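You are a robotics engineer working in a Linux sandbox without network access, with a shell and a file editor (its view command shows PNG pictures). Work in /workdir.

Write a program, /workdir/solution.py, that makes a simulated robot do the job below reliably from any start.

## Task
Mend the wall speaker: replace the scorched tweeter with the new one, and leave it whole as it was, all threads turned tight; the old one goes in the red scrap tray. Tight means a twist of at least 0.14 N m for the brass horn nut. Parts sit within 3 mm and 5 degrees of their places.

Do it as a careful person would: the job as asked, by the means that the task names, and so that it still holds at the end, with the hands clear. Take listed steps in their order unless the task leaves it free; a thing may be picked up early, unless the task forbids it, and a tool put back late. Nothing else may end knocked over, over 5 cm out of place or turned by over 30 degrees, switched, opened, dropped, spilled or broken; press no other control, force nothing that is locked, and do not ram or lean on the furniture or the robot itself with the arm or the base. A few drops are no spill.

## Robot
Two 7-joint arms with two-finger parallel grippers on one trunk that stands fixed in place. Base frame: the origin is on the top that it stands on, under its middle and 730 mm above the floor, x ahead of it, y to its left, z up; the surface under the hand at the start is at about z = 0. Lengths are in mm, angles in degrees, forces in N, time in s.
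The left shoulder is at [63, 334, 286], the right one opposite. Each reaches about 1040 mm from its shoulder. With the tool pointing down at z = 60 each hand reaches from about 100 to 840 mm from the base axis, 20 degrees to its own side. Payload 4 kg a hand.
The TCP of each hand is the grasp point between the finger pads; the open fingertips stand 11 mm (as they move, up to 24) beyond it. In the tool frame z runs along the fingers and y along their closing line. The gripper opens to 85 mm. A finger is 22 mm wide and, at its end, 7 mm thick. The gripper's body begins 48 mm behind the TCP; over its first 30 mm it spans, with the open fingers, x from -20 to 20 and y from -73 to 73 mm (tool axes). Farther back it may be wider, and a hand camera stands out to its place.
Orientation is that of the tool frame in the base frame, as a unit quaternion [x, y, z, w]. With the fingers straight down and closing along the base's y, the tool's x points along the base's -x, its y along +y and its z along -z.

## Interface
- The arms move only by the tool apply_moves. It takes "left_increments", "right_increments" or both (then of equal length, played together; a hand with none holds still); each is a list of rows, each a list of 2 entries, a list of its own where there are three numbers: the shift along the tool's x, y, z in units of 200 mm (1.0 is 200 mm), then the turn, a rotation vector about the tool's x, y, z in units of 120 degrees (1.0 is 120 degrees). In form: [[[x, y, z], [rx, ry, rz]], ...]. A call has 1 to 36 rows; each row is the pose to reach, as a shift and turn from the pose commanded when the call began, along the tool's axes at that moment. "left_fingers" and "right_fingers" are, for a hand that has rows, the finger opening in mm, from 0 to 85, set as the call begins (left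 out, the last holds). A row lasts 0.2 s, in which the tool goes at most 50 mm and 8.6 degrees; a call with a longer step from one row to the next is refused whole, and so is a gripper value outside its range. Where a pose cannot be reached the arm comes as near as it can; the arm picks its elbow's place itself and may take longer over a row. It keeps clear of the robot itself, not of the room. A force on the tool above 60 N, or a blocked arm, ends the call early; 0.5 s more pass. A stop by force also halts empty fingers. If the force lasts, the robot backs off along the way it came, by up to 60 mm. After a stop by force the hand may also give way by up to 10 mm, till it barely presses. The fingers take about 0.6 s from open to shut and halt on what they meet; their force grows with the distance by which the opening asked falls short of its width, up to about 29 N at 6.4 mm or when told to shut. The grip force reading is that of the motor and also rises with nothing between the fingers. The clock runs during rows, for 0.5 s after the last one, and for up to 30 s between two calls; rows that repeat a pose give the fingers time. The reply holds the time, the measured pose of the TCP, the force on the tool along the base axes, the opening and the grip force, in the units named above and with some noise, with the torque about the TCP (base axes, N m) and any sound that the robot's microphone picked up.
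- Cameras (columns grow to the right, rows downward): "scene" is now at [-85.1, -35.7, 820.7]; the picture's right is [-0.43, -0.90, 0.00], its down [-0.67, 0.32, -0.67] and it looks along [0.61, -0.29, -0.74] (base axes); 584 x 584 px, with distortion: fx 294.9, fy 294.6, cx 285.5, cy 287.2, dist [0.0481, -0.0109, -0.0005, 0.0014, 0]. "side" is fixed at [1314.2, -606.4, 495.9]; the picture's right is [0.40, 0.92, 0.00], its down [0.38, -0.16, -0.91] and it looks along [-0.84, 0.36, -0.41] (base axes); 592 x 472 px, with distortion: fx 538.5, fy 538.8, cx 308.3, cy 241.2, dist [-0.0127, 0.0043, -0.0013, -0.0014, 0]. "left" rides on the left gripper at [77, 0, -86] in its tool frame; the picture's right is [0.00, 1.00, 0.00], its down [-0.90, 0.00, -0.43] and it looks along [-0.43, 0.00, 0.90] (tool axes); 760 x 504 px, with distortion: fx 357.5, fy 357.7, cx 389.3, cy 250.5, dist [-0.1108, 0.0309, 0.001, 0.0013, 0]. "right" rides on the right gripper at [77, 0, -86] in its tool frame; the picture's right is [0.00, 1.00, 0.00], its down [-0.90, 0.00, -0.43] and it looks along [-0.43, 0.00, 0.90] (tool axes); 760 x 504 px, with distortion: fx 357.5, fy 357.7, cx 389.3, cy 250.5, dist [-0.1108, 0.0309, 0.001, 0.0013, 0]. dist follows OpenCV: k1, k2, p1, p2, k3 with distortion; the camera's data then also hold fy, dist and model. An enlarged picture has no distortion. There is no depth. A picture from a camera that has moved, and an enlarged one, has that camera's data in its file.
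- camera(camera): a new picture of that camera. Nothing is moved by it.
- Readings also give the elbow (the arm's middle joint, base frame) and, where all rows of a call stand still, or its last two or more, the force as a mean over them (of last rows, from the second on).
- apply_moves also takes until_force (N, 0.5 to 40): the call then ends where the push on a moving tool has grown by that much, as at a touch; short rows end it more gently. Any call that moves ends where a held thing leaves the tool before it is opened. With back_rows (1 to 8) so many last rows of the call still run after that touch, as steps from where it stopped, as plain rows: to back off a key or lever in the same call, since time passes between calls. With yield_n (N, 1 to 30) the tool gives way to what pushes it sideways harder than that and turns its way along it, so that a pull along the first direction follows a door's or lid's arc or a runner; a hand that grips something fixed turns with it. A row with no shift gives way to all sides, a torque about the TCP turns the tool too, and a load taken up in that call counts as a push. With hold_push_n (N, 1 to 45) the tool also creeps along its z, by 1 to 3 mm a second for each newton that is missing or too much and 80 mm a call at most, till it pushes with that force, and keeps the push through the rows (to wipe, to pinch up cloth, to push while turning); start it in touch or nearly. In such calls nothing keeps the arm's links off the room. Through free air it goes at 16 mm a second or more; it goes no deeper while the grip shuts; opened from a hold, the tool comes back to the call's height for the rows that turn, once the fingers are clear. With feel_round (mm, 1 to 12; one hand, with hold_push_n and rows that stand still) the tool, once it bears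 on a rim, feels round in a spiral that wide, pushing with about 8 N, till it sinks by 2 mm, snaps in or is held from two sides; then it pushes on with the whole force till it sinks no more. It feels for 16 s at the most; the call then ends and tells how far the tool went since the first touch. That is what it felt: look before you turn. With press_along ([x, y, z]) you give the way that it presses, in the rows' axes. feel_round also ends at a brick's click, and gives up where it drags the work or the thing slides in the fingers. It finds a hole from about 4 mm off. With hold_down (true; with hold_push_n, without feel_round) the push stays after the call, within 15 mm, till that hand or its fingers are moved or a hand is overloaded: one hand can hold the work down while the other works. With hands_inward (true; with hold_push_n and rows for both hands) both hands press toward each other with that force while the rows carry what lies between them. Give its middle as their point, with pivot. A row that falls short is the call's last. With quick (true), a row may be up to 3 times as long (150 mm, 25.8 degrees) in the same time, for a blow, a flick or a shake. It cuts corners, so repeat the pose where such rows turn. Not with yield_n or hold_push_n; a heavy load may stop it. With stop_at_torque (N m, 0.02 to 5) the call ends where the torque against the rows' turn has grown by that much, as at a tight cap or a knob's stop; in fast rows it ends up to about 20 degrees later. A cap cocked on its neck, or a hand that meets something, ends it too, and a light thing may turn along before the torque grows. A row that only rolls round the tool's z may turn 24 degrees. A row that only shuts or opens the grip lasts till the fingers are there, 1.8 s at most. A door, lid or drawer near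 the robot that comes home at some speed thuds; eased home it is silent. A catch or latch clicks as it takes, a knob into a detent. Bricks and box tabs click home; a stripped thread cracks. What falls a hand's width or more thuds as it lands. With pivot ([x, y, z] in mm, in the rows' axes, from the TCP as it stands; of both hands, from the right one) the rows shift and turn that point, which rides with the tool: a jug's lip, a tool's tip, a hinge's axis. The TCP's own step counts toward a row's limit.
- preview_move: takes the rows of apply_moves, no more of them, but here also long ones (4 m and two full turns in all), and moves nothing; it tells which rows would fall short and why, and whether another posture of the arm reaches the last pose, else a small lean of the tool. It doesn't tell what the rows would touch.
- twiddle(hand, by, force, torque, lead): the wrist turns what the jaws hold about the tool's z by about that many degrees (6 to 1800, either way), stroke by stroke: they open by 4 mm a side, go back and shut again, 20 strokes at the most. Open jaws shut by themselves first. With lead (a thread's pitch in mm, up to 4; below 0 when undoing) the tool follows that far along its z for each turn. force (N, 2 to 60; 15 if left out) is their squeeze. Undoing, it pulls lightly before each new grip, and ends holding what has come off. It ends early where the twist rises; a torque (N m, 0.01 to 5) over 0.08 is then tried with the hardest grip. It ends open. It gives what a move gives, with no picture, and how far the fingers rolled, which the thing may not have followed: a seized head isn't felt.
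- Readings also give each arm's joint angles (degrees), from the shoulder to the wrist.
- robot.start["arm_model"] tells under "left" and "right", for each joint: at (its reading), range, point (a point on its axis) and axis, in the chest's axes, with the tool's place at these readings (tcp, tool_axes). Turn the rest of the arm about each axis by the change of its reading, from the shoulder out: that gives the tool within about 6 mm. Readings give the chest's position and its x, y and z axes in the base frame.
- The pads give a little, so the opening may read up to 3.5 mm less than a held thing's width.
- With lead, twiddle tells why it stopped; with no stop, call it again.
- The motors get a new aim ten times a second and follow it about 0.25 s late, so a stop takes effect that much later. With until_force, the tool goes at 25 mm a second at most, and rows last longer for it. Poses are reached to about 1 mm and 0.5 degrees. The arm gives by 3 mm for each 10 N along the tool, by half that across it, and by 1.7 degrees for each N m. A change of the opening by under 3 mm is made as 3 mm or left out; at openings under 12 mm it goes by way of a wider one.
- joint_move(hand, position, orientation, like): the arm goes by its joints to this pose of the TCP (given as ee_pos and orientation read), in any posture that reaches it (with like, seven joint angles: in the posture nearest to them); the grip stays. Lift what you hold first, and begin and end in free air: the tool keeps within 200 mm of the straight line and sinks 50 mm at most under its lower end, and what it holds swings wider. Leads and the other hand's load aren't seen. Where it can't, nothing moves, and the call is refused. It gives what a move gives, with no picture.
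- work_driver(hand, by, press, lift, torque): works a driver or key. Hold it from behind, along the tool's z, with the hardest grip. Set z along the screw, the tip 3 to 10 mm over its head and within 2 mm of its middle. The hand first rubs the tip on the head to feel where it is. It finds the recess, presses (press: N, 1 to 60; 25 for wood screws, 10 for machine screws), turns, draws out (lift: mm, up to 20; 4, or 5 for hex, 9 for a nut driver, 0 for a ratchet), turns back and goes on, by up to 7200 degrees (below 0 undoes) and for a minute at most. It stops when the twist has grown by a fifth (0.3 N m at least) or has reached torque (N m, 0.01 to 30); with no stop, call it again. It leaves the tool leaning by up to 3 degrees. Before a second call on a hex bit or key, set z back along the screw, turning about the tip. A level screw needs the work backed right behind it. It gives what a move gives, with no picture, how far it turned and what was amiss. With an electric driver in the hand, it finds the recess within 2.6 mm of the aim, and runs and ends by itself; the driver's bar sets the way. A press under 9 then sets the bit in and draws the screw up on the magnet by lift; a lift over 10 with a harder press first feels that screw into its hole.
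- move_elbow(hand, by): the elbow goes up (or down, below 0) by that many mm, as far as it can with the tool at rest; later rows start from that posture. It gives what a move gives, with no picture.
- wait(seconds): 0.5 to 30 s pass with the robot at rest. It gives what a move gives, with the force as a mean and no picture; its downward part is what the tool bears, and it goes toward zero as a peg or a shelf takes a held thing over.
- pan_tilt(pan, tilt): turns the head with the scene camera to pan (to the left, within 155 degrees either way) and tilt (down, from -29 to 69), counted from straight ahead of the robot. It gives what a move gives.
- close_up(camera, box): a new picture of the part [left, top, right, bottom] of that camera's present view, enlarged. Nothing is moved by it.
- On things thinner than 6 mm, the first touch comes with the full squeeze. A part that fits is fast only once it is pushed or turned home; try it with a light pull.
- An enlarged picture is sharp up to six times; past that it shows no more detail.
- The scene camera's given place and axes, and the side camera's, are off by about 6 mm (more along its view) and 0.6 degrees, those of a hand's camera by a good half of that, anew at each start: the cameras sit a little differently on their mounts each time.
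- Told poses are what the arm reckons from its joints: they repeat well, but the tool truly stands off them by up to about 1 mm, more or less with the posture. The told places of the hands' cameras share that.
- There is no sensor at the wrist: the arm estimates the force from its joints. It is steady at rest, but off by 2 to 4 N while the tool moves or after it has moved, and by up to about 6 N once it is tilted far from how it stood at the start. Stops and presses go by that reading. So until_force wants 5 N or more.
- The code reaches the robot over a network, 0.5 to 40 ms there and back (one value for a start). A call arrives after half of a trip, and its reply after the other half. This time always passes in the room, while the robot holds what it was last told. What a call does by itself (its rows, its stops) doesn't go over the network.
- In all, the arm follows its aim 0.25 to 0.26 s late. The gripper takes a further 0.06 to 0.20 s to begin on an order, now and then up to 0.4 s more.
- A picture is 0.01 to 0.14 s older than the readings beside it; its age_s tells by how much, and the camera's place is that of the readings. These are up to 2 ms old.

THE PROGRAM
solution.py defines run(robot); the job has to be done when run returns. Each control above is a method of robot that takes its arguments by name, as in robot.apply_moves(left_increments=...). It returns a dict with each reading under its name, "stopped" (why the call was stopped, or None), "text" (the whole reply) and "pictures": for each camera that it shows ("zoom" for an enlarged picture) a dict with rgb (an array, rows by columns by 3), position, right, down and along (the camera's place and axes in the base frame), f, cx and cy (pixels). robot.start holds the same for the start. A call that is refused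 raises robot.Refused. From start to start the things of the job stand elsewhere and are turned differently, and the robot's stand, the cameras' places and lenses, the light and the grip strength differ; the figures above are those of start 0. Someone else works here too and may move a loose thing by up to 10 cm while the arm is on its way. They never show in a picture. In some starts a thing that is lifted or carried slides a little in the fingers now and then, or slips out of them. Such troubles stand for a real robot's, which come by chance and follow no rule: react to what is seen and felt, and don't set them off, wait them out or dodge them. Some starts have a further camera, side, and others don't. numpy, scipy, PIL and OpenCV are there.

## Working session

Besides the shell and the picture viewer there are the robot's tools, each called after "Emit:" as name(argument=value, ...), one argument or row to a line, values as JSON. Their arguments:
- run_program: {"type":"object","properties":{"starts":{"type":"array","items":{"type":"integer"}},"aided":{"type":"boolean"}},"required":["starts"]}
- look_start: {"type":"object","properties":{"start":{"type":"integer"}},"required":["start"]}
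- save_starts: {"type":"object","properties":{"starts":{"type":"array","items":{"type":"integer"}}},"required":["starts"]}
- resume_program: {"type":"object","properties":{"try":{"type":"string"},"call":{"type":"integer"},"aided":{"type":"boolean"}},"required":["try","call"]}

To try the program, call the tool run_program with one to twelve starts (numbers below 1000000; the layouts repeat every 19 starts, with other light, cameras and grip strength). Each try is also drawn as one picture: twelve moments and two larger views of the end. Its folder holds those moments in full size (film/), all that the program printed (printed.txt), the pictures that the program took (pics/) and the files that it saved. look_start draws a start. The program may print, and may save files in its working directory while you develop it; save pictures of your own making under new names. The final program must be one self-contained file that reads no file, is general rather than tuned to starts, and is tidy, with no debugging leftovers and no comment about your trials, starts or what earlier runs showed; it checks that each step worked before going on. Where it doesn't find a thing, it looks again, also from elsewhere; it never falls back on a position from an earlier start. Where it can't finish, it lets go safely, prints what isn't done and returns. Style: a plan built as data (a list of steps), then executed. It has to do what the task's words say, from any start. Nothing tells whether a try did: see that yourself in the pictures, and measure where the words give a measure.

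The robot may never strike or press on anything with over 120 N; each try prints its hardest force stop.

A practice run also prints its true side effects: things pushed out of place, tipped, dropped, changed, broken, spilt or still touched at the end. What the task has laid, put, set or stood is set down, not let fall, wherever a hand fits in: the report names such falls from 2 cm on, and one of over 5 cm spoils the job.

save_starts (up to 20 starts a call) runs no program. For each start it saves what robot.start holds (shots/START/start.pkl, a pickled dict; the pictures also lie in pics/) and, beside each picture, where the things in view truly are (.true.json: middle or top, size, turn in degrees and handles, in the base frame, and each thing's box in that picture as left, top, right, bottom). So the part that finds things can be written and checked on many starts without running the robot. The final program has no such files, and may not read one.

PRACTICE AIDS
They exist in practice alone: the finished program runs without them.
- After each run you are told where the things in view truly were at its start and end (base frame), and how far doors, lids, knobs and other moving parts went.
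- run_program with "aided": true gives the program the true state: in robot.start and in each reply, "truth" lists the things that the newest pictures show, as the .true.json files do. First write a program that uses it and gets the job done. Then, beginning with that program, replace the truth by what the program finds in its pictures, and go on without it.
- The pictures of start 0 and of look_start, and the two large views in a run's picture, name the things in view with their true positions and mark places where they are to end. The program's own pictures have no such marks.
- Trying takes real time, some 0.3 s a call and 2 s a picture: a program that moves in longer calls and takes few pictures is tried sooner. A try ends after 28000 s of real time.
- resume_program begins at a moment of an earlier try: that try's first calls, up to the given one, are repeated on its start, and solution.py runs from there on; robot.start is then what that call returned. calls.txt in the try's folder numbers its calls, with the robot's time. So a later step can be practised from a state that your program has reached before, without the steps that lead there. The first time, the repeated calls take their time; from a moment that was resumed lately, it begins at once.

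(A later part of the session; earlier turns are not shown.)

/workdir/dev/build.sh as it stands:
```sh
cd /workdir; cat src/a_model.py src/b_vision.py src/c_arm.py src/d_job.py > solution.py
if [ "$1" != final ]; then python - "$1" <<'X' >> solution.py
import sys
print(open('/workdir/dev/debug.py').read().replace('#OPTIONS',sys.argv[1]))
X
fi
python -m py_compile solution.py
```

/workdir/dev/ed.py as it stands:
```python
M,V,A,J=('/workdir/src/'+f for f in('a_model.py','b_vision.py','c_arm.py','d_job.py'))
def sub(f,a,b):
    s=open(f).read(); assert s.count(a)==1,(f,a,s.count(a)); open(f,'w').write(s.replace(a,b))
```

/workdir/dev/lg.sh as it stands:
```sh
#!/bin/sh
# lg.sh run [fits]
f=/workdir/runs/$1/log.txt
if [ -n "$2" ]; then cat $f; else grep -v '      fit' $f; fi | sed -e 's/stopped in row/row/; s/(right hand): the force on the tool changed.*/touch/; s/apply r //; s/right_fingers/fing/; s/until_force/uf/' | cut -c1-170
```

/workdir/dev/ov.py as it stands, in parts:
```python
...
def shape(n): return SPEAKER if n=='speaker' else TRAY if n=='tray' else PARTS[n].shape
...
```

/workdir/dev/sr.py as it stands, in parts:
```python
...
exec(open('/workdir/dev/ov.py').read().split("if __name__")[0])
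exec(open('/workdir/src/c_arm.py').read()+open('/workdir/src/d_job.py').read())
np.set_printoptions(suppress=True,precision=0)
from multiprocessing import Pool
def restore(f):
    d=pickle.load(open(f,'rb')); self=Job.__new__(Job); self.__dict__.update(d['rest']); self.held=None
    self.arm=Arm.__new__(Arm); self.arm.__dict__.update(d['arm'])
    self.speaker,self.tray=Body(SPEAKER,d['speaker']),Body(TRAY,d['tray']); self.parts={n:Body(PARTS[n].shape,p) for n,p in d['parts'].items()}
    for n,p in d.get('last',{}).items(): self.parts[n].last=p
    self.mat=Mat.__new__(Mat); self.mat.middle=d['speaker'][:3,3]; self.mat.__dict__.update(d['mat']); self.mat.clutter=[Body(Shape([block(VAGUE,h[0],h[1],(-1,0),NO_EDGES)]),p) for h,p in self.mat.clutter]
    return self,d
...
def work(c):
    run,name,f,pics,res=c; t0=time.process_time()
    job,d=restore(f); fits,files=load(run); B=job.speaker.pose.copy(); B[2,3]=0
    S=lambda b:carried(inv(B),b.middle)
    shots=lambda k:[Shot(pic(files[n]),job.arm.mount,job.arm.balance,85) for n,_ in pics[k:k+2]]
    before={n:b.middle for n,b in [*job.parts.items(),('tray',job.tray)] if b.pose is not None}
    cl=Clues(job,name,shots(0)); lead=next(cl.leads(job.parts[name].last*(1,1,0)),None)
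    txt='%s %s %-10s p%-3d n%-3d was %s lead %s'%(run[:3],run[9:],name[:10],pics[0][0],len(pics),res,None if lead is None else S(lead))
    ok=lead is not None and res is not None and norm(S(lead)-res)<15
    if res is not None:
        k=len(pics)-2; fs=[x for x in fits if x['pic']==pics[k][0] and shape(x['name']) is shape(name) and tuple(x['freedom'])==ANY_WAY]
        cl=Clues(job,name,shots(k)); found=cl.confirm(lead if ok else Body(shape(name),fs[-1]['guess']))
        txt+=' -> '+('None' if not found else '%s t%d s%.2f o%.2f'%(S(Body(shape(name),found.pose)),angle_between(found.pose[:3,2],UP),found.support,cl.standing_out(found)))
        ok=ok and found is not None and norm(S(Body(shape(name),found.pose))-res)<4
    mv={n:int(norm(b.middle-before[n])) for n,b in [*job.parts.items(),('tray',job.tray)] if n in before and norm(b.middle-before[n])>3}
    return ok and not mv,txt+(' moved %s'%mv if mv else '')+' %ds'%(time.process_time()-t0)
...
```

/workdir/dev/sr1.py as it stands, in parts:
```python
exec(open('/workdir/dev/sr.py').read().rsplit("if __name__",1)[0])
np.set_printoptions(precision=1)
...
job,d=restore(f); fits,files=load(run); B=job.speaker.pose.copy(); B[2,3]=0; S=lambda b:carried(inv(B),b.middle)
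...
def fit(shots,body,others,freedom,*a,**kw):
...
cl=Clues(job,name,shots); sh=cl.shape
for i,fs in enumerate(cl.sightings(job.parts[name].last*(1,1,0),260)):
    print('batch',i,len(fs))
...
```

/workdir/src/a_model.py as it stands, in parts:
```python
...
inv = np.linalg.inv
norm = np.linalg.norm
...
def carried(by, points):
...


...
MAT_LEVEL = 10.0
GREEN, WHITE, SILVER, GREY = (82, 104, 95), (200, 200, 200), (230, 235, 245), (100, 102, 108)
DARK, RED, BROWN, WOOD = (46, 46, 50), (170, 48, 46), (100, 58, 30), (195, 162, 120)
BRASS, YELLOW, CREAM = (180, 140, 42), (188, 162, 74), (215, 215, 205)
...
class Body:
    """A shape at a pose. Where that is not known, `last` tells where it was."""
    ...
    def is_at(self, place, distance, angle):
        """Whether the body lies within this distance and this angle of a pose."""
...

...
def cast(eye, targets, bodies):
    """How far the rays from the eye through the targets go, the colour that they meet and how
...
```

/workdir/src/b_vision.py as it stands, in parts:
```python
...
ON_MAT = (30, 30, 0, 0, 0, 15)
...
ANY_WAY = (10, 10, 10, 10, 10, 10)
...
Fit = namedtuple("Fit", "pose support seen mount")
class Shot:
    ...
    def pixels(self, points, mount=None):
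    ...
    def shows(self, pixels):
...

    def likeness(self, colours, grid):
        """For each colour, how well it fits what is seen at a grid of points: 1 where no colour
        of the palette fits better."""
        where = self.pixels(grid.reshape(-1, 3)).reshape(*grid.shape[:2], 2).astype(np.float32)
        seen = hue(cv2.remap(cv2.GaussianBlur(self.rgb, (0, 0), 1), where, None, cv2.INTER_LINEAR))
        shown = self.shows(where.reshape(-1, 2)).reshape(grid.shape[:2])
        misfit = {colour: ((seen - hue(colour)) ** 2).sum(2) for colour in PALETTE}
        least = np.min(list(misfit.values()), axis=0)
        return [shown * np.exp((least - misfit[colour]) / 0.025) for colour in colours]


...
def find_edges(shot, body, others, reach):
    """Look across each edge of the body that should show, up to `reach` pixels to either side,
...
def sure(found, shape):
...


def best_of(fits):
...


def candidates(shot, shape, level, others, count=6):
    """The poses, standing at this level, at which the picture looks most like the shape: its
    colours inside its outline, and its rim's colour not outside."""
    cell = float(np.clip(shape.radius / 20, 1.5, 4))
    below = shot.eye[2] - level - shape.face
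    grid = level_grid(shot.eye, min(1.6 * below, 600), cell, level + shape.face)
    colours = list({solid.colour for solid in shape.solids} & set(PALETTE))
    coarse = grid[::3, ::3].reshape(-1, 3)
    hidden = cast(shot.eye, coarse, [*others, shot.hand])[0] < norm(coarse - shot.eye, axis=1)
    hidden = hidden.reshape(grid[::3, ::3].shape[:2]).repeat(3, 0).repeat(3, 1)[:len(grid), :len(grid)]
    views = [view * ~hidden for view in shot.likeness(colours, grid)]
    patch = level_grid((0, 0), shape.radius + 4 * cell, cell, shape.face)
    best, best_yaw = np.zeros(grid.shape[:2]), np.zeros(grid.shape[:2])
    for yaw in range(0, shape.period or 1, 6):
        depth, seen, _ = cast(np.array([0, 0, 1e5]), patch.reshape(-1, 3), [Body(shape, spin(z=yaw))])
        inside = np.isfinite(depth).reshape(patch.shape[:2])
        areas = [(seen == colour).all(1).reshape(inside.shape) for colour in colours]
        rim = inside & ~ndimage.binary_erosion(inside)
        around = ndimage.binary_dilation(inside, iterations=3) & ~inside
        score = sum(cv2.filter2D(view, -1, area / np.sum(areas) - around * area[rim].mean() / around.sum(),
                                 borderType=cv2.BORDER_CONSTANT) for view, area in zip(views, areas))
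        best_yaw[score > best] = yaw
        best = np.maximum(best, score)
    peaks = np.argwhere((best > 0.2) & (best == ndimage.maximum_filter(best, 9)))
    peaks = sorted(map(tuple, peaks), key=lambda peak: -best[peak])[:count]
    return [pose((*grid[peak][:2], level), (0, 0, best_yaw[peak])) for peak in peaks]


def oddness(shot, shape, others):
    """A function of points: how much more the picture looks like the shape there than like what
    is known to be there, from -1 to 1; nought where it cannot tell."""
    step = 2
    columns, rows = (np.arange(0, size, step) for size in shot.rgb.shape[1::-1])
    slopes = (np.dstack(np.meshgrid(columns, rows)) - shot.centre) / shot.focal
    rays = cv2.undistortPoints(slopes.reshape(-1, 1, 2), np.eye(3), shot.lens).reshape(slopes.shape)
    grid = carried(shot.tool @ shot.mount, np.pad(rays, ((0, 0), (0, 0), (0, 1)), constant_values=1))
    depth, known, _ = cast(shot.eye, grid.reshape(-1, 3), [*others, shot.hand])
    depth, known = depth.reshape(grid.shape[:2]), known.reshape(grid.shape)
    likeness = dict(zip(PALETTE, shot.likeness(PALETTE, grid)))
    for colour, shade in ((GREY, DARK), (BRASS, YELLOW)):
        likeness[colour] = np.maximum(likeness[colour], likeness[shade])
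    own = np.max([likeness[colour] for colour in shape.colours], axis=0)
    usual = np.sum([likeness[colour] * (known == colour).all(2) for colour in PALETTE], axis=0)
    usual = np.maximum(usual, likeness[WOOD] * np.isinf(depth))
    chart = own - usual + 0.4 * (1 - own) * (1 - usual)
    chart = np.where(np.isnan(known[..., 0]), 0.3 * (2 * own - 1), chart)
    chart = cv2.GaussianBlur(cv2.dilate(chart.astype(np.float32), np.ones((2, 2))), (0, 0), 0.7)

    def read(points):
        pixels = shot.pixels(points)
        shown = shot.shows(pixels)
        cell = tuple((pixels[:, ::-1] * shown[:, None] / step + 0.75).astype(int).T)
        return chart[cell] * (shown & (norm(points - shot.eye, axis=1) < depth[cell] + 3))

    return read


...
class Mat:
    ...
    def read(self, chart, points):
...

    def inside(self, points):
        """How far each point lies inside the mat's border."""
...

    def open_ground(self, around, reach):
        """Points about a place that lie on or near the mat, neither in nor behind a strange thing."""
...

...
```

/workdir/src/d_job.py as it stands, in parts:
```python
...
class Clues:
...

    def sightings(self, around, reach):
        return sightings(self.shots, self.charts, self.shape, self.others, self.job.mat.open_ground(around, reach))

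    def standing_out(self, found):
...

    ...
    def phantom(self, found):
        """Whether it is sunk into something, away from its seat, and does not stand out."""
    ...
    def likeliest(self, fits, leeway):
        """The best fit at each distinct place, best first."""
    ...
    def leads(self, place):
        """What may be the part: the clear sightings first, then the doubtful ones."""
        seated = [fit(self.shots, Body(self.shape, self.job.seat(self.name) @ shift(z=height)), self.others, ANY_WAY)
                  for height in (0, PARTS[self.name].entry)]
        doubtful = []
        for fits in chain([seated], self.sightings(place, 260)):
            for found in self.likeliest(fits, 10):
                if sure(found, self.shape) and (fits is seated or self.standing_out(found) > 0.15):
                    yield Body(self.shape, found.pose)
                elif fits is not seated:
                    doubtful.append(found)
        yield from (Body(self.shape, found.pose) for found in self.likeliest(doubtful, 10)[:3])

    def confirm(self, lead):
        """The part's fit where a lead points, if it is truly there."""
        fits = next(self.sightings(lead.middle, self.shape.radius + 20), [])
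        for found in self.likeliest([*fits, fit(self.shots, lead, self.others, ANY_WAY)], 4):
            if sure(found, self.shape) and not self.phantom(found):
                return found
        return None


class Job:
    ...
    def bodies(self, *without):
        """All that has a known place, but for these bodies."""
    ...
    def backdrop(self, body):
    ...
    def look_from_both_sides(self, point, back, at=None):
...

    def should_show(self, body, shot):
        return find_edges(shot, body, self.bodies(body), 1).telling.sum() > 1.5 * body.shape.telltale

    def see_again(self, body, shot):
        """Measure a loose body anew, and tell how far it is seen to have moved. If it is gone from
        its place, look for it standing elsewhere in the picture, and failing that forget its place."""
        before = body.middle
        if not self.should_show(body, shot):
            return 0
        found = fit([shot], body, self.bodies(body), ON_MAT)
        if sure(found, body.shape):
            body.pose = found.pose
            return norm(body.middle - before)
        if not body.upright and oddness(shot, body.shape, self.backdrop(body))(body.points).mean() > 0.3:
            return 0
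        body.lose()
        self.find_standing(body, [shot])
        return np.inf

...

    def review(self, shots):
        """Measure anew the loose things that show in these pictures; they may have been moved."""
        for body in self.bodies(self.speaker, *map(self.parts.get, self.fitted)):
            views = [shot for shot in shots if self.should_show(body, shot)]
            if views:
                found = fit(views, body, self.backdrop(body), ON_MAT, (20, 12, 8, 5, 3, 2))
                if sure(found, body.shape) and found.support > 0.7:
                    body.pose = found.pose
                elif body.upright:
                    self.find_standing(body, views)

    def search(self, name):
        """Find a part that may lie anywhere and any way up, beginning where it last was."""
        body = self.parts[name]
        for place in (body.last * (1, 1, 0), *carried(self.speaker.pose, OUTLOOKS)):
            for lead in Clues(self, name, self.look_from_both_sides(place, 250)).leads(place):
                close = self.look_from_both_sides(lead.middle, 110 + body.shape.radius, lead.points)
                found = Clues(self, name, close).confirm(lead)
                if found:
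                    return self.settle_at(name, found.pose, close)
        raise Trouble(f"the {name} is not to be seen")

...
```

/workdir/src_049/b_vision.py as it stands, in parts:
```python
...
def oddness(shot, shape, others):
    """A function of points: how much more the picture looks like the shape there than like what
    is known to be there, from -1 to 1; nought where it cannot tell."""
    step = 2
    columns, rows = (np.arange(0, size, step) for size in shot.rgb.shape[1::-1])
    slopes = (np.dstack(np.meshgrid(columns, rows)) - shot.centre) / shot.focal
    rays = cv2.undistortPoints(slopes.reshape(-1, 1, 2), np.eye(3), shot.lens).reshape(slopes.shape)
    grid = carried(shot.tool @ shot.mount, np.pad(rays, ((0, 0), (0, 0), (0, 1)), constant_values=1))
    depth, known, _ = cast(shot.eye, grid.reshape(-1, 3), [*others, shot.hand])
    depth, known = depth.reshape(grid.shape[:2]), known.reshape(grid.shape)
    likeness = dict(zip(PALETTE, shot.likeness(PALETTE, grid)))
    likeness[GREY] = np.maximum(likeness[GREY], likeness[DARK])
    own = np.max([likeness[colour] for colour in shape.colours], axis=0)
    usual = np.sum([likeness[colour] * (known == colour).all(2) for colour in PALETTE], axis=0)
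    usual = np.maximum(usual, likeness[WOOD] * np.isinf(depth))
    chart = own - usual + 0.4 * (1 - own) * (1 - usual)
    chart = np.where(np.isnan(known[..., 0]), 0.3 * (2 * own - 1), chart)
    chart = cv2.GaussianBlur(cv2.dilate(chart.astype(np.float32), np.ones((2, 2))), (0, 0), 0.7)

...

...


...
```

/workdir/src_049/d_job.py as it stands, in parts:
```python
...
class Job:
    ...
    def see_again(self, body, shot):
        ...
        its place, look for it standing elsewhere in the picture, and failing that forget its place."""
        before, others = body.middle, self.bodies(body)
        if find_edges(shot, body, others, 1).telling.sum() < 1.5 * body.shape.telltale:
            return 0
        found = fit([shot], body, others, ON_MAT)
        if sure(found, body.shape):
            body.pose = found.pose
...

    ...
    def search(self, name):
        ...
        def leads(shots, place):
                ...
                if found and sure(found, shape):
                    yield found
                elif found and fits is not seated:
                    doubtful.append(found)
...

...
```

```bash
cd /workdir; OMP_NUM_THREADS=1 python dev/sr1.py 048_start181 28 | grep -v review | awk '/batch/{n=0} n++<3' & OMP_NUM_THREADS=1 python dev/sr1.py 049_start198 100 | grep guard > /tmp/o2; wait; cat /tmp/o2; sh dev/lg.sh 049_start189 f | grep 'fit tray' | sed 's/ d \[.*\] sup/ sup/; s/free.*//' | awk '$(NF-1)>0.5' | head -20
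```

```text
batch 0 30
    [ 257.5 -216.6    3.9] t92 low -7 s0.16 42 o0.58 True
    [ 230.2 -212.3   15.9] t56 low 4 s0.05 11 o0.70 True
batch 1 30
    [ 252.1 -214.9   14.1] t96 low 2 s0.18 47 o0.53 True
    [ 249.5 -216.9    3.3] t87 low -7 s0.05 14 o0.65 True
batch 2 30
    [ 259.4 -214.5   10.9] t76 low 1 s0.16 42 o0.46 True
    [ 239.4 -215.3   51.5] t115 low 37 s0.10 25 o0.75 False
batch 3 30
    [ 254.9 -218.9   20.3] t82 low 10 s0.14 38 o0.72 True
    [ 256.7 -216.1    5.9] t95 low -6 s0.15 37 o0.56 True
  review guard 2 [306.9 -98.3  47.1] [305.9 -98.9  47.1] 0.92 443
      fit tray p4 [211.9 49.3 10.0 y0.0 t0.0 0.0] sup 0.62 46 
      fit tray p7 [241.5 47.5 10.0 y0.1 t0.0 0.0] sup 0.92 61 
      fit tray p15 [241.5 35.0 10.0 y0.1 t0.0 0.0] sup 0.86 24 
      fit tray p69 [241.3 27.9 10.0 y-0.1 t0.0 0.0] sup 0.68 28 
      fit tray p70 [241.4 28.0 10.0 y-0.1 t0.0 0.0] sup 0.73 27 
      fit tray p75 [240.6 35.9 10.0 y-0.2 t0.0 0.0] sup 0.69 36 
```

```bash
cd /workdir; python - <<'X'
exec(open('dev/ed.py').read())
sub(V,'''    for colour, shade in ((GREY, DARK), (BRASS, YELLOW)):
        likeness[colour] = np.maximum(likeness[colour], likeness[shade])
''','''    likeness[GREY] = np.maximum(likeness[GREY], likeness[DARK])
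    likeness[BRASS] = np.maximum(likeness[BRASS], likeness[YELLOW] / 2)
''')
sub(V,'''    def likeness(self, colours, grid):''','''    def shows_whole(self, body):
        hidden = cast(self.eye, body.points, [self.hand])[0] < np.inf
        return self.shows(self.pixels(body.points)).mean() > 0.95 and hidden.mean() < 0.25

    def likeness(self, colours, grid):''')
s=open('src/d_job.py').read()
a=s.index('    def review(self, shots):'); b=s.index('    def search(self, name):')
s=s[:a]+'''    def review(self, shots):
        """Measure anew the loose things that show in these pictures; they may have been moved."""
        for body in self.bodies(self.speaker, *map(self.parts.get, self.fitted)):
            views, others = [shot for shot in shots if shot.shows_whole(body)], self.backdrop(body)
            if not views:
                continue
            found = fit(views, body, others, ON_MAT, (4, 2, 2))
            if found.support < 0.75:
                guesses = candidates(views[0], body.shape, MAT_LEVEL, others) if body.upright else []
                moved = best_of(fit(views, Body(body.shape, guess), others, ON_MAT)
                                for guess in (body.pose, *guesses))
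                found = moved if moved.support > found.support + 0.15 else found
            if sure(found, body.shape):
                body.pose = found.pose

'''+s[b:]
s=s.replace('''    def should_show(self, body, shot):
        return find_edges(shot, body, self.bodies(body), 1).telling.sum() > 1.5 * body.shape.telltale

''','')
s=s.replace('''        before = body.middle
        if not self.should_show(body, shot):
            return 0
        found = fit([shot], body, self.bodies(body), ON_MAT)
''','''        before, others = body.middle, self.bodies(body)
        if find_edges(shot, body, others, 1).telling.sum() < 1.5 * body.shape.telltale:
            return 0
        found = fit([shot], body, others, ON_MAT)
''')
s=s.replace('''    def sightings(self, around, reach):
        return sightings(self.shots, self.charts, self.shape, self.others, self.job.mat.open_ground(around, reach))
''','''    def sightings(self, around, reach, border):
        """Fits to the odd things about a place: first to those within this border round the mat."""
        ground = self.job.mat.open_ground(around, reach)
        near = self.job.mat.inside(ground) > -border
        for points in (ground[near], ground[~near]):
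            yield from sightings(self.shots, self.charts, self.shape, self.others, points)
''')
s=s.replace("self.sightings(place, 260))","self.sightings(place, 260, 0))").replace("self.shape.radius + 20), [])","self.shape.radius + 20, np.inf), [])")
open('src/d_job.py','w').write(s)
X
sed -i 's/(1,1,0),260))/(1,1,0),260,0))/' dev/sr1.py; sed -i 's/>3}/>4.5}/' dev/sr.py
R=$(for r in $(ls runs | grep -E '^04[3-9]_'); do [ -f runs/$r/fits.pkl ] && grep -q '=== step 1 ' runs/$r/log.txt && echo $r; done | grep -vE '049_start19[1]|^046|173'); OMP_NUM_THREADS=1 timeout 1500 python dev/sr.py $R 2>&1 | cut -c1-170
```

```text
Still running in the background as job /tmp/bash_jobs.1000/9b2bbbfa7863 (pid 14375).
```

```bash
cat /tmp/bash_jobs.1000/9b2bbbfa7863/stdout; cd /workdir; sh dev/lg.sh 049_start192 f | awk '/PIC 133 /{c++} c>=1' | awk '/found/{exit} 1' | grep 'fit guard' | sed 's/ d \[.*\] sup/ sup/; s/free.*//' | awk '{p=$3; if ($(NF-1)*$NF>b[p]) {b[p]=$(NF-1)*$NF; l[p]=$0}} END{for(p in l) print l[p]}' | sort
```

```text
047 172 old tweete p42  n4   was [147.  32.  29.] lead [147.  32.  29.] -> [147.  32.  28.] t0 s0.98 o0.81 moved {'tray': 21} 22s
048 184 spacer rin p57  n4   was [  72. -126.   16.] lead [  73. -125.   16.] -> [  73. -126.   16.] t1 s1.00 o0.66 moved {'first nut': 207} 10s
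049 189 first nut  p28  n4   was [ -0. -47. 116.] lead [ -0. -48. 116.] -> [ -0. -47. 116.] t0 s0.96 o0.56 moved {'tray': 16} 9s
049 189 second nut p43  n4   was [  0.  48. 116.] lead [  0.  48. 116.] -> [  0.  48. 116.] t0 s0.97 o0.55 moved {'tray': 13} 8s
049 189 old tweete p73  n4   was [242.  27.  37.] lead [241.  27.  37.] -> [241.  27.  37.] t14 s0.93 o0.87 moved {'tray': 23} 21s
049 189 second nut p128 n4   was [ 283. -114.   21.] lead [ 282. -114.   19.] -> [ 283. -114.   21.] t89 s0.83 o0.37 moved {'tray': 22} 11s
049 190 guard      p22  n4   was [ 254. -115.   39.] lead [ 254. -115.   38.] -> [ 254. -115.   39.] t90 s0.64 o0.50 moved {'tray': 11} 18s
049 190 guard      p140 n4   was None lead [ 490. -231.   47.] moved {'tray': 6} 17s
049 192 guard      p133 n22  was [249. -99.  38.] lead [248. -99.  36.] -> None 26s
049 193 spacer rin p57  n4   was [  74. -122.   16.] lead [  74. -121.   15.] -> [  74. -122.   16.] t0 s0.84 o0.72 moved {'tray': 5} 9s
049 196 second nut p43  n6   was [  -2. -119.   33.] lead [226. -26.  16.] -> None 9s
049 196 new tweete p73  n16  was [146. -15.  69.] lead [-342.  -71.   34.] -> None 21s
049 196 new tweete p98  n36  was [-341.  -71.   36.] lead [-96.  68.  90.] -> [-341.  -70.   36.] t93 s0.62 o0.59 moved {'guard': 62} 50s
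049 196 new tweete p139 n68  was None lead [ 225. -112.   36.] moved {'guard': 62} 13s
049 196 new tweete p208 n54  was [141.  23.  77.] lead [ 225. -112.   35.] -> None moved {'guard': 62} 17s
049 196 new tweete p266 n16  was [144. -44.  65.] lead [ 219. -117.   40.] -> None moved {'guard': 62} 43s
50 of 66 same
      fit guard p133 [285.5 -98.8 36.0 y-42.6 t89.4 0.4] sup 0.85 462 
      fit guard p135 [287.5 -98.9 37.8 y105.0 t-89.2 -0.8] sup 0.47 275 
      fit guard p137 [287.4 -98.9 38.2 y-77.7 t89.4 0.6] sup 0.50 303 
      fit guard p139 [287.6 -98.9 38.3 y103.6 t-89.3 -0.6] sup 0.49 302 
      fit guard p141 [285.0 -99.2 37.4 y39.5 t86.0 -2.5] sup 0.74 372 
      fit guard p143 [287.5 -98.9 38.1 y149.2 t-89.7 -0.1] sup 0.45 262 
      fit guard p145 [287.4 -98.7 37.7 y-88.8 t89.4 0.6] sup 0.49 298 
      fit guard p147 [287.6 -99.0 38.3 y-64.8 t89.3 0.6] sup 0.50 307 
      fit guard p149 [287.6 -99.1 38.4 y-81.7 t89.3 0.7] sup 0.48 293 
      fit guard p151 [283.5 -99.0 40.7 y157.8 t86.7 -1.2] sup 0.74 241 
      fit guard p153 [286.2 -99.0 38.5 y-156.0 t88.4 0.7] sup 0.58 328 
```

```bash
cd /workdir; OMP_NUM_THREADS=1 python dev/sr1.py 048_start184 57 | grep 'first nut'; sed -i 's/W=420/W=500/' dev/one.py; python dev/one.py 049_start192:guard:135b,137b,153b 049_start190:guard:24b; sh dev/lg.sh 049_start189 | grep -B8 'found.*tilt 90' | grep PIC;  sh dev/lg.sh 049_start191 | grep -B8 'found.*tilt 90' | grep PIC
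```

```text
  review first nut 2 [  -0.5 -119.2   21.7] [  -0.8 -119.    21.7] 0.74 153
  review first nut 2 [  -0.5 -119.2   21.7] [  -0.8 -119.1   21.7] 0.73 151
  review first nut 2 [122.1  43.2  21.7] [123.5  46.7  21.7] 0.97 197
  review first nut 2 [123.5  46.8  21.7] [123.4  46.8  21.7] 0.98 222
  c45 PIC 13 zoom 1.0
  c47 PIC 14 zoom 1.0
  c49 PIC 15 zoom 1.2
  c51 PIC 16 zoom 1.2
  c483 PIC 128 zoom 1.0
  c485 PIC 129 zoom 1.0
  c487 PIC 130 zoom 2.3
  c489 PIC 131 zoom 2.3
  c76 PIC 22 zoom 1.0
  c78 PIC 23 zoom 1.0
  c80 PIC 24 zoom 1.2
  c82 PIC 25 zoom 1.2
```

View /workdir/pics/ov.png

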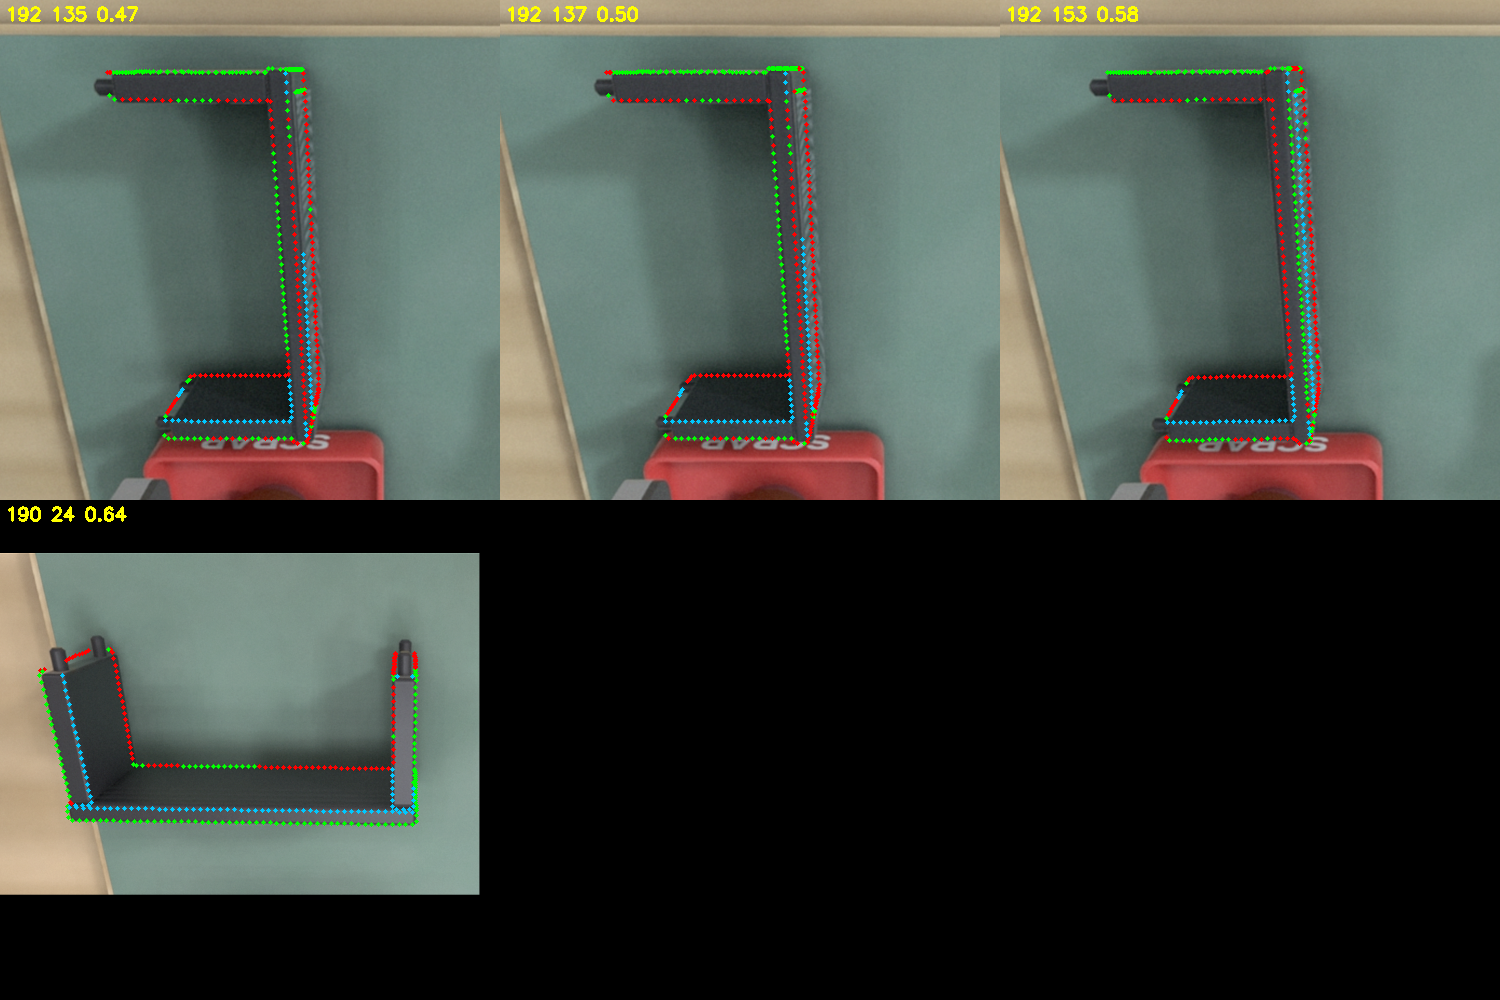

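```bash
cd /workdir; python - <<'X'
exec(open('dev/ed.py').read())
sub(V,"[*others, shot.hand])[0] < norm(coarse - shot.eye, axis=1)\n","[*others, shot.hand])[0] < norm(coarse - shot.eye, axis=1) + 2\n")
sub(J,'''                    yield Body(self.shape, found.pose)
''','''                    yield found
''')
sub(J,'''        yield from (Body(self.shape, found.pose) for found in self.likeliest(doubtful, 10)[:3])
''','''        yield from self.likeliest(doubtful, 10)[:3]
''')
sub(J,'''        """The part's fit where a lead points, if it is truly there."""
        fits = next(self.sightings(lead.middle, self.shape.radius + 20, np.inf), [])
        for found in self.likeliest([*fits, fit(self.shots, lead, self.others, ANY_WAY)], 4):
            if sure(found, self.shape) and not self.phantom(found):
                return found
''','''        """The part's fit where a lead points, if it is truly there. One that is deep in shadow
        will do if it stands out and bears out a clear sighting."""
        glimpse = Body(self.shape, lead.pose)
        fits = next(self.sightings(glimpse.middle, self.shape.radius + 20, np.inf), [])
        for found in self.likeliest([*fits, fit(self.shots, glimpse, self.others, ANY_WAY)], 4):
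            borne_out = lead.support > 0.6 and glimpse.is_at(found.pose, 5, 10) and self.standing_out(found) > 0.35
            if (sure(found, self.shape) or borne_out) and not self.phantom(found):
                return found
''')
sub(J,'''                close = self.look_from_both_sides(lead.middle, 110 + body.shape.radius, lead.points)
''','''                glimpse = Body(body.shape, lead.pose)
                close = self.look_from_both_sides(glimpse.middle, 110 + body.shape.radius, glimpse.points)
''')
X
python - <<'X'
s=open('/workdir/dev/sr.py').read()
s=s.replace("S=lambda b:carried(inv(B),b.middle)","S=lambda b:carried(inv(B)@b.pose,shape(name).middle)").replace("Body(shape(name),fs[-1]['guess'])","Fit(fs[-1]['guess'],0.5,0,None)")
s=s.replace("        k=len(pics)-2; fs=","        k=2 if ok and FIRST else len(pics)-2; fs=").replace("def restore","FIRST=1\ndef restore")
open('/workdir/dev/sr.py','w').write(s)
X
OMP_NUM_THREADS=1 timeout 570 python dev/sr.py 049_start192 048_start184 049_start190 049_start199 049_start198 2>&1 | cut -c1-170; sh dev/build.sh "RESUME='/workdir/runs/049_start191/rec_08_c240.pkl'; STEPS=2"
```

```text
049 190 guard      p22  n4   was [ 254. -115.   39.] lead [ 254. -115.   38.] -> [ 254. -115.   39.] t90 s0.64 o0.50 moved {'tray': 11} 19s
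049 190 guard      p140 n4   was None lead [ 490. -231.   47.] moved {'tray': 6} 19s
23 of 25 same
```

Emit:
resume_program(
  try="049_start191",
  call=240,
)

```text
start 191: the program ran to its end; ended at 909 s after 88 calls; force stops 0; side effects: none; picture: runs/050_start191/film.png
truly, at the start (base frame, mm): new tweeter middle [897.0, -623.0, 29.0], turned -169.0 degrees; tweeter spacer ring middle [614.0, -407.0, 88.0], turned 135.0 degrees; horn plate middle [614.0, -407.0, 90.0], turned 135.0 degrees; brass horn nut middle [648.0, -373.0, 110.0], turned 135.0 degrees; brass horn nut middle [581.0, -441.0, 110.0], turned 135.0 degrees; tweeter guard middle [614.0, -407.0, 98.0], turned 135.0 degrees; scorched tweeter middle [614.0, -407.0, 73.0], turned 135.0 degrees; horn scrap top [408.0, -271.0, 14.0], turned 135.0 degrees; speaker leaflet middle [465.0, -595.0, 173.0], turned 135.0 degrees; repair work board middle [581.0, -479.0, 20.0], turned 135.0 degrees; red scrap tray middle [408.0, -271.0, 25.0], turned 135.0 degrees; wall speaker middle [663.0, -455.0, 61.0], turned 135.0 degrees
truly, at the end (base frame, mm): new tweeter middle [615.0, -407.0, 73.0], turned -36.0 degrees; tweeter spacer ring middle [616.0, -406.0, 88.0], turned 119.0 degrees; horn plate middle [581.0, -210.0, 30.0], turned 135.0 degrees; brass horn nut middle [697.0, -324.0, 22.0], turned 92.0 degrees; brass horn nut middle [489.0, -357.0, 22.0], turned 36.0 degrees; tweeter guard middle [472.0, -144.0, 37.0], turned 136.0 degrees; scorched tweeter middle [410.0, -270.0, 33.0], turned 135.0 degrees; horn scrap top [408.0, -271.0, 14.0], turned 135.0 degrees; wall speaker middle [663.0, -455.0, 61.0], turned 135.0 degrees; repair work board middle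 [581.0, -479.0, 20.0], turned 135.0 degrees; speaker leaflet middle [466.0, -595.0, 173.0], turned 135.0 degrees; red scrap tray middle [408.0, -271.0, 25.0], turned 135.0 degrees; clip microphone box middle [444.0, 484.0, 16.0], turned 49.0 degrees
The speaker is mended.
real s 83
```

```bash
cd /workdir && ls && wc -l src/*.py && cat dev/build.sh && ls runs | tail -15
```

```text
__pycache__
dev
made
pics
runs
shots
solution.py
solution_043_clean.py
src
src_027
src_035
src_043
src_046
src_048
src_049
start0
  375 src/a_model.py
  367 src/b_vision.py
  167 src/c_arm.py
  833 src/d_job.py
 1742 total
cd /workdir; cat src/a_model.py src/b_vision.py src/c_arm.py src/d_job.py > solution.py
if [ "$1" != final ]; then python - "$1" <<'X' >> solution.py
import sys
print(open('/workdir/dev/debug.py').read().replace('#OPTIONS',sys.argv[1]))
X
fi
python -m py_compile solution.py
048_start185
048_start186
048_start187
049_start188
049_start189
049_start190
049_start191
049_start192
049_start193
049_start194
049_start196
049_start197
049_start198
049_start199
050_start191
```

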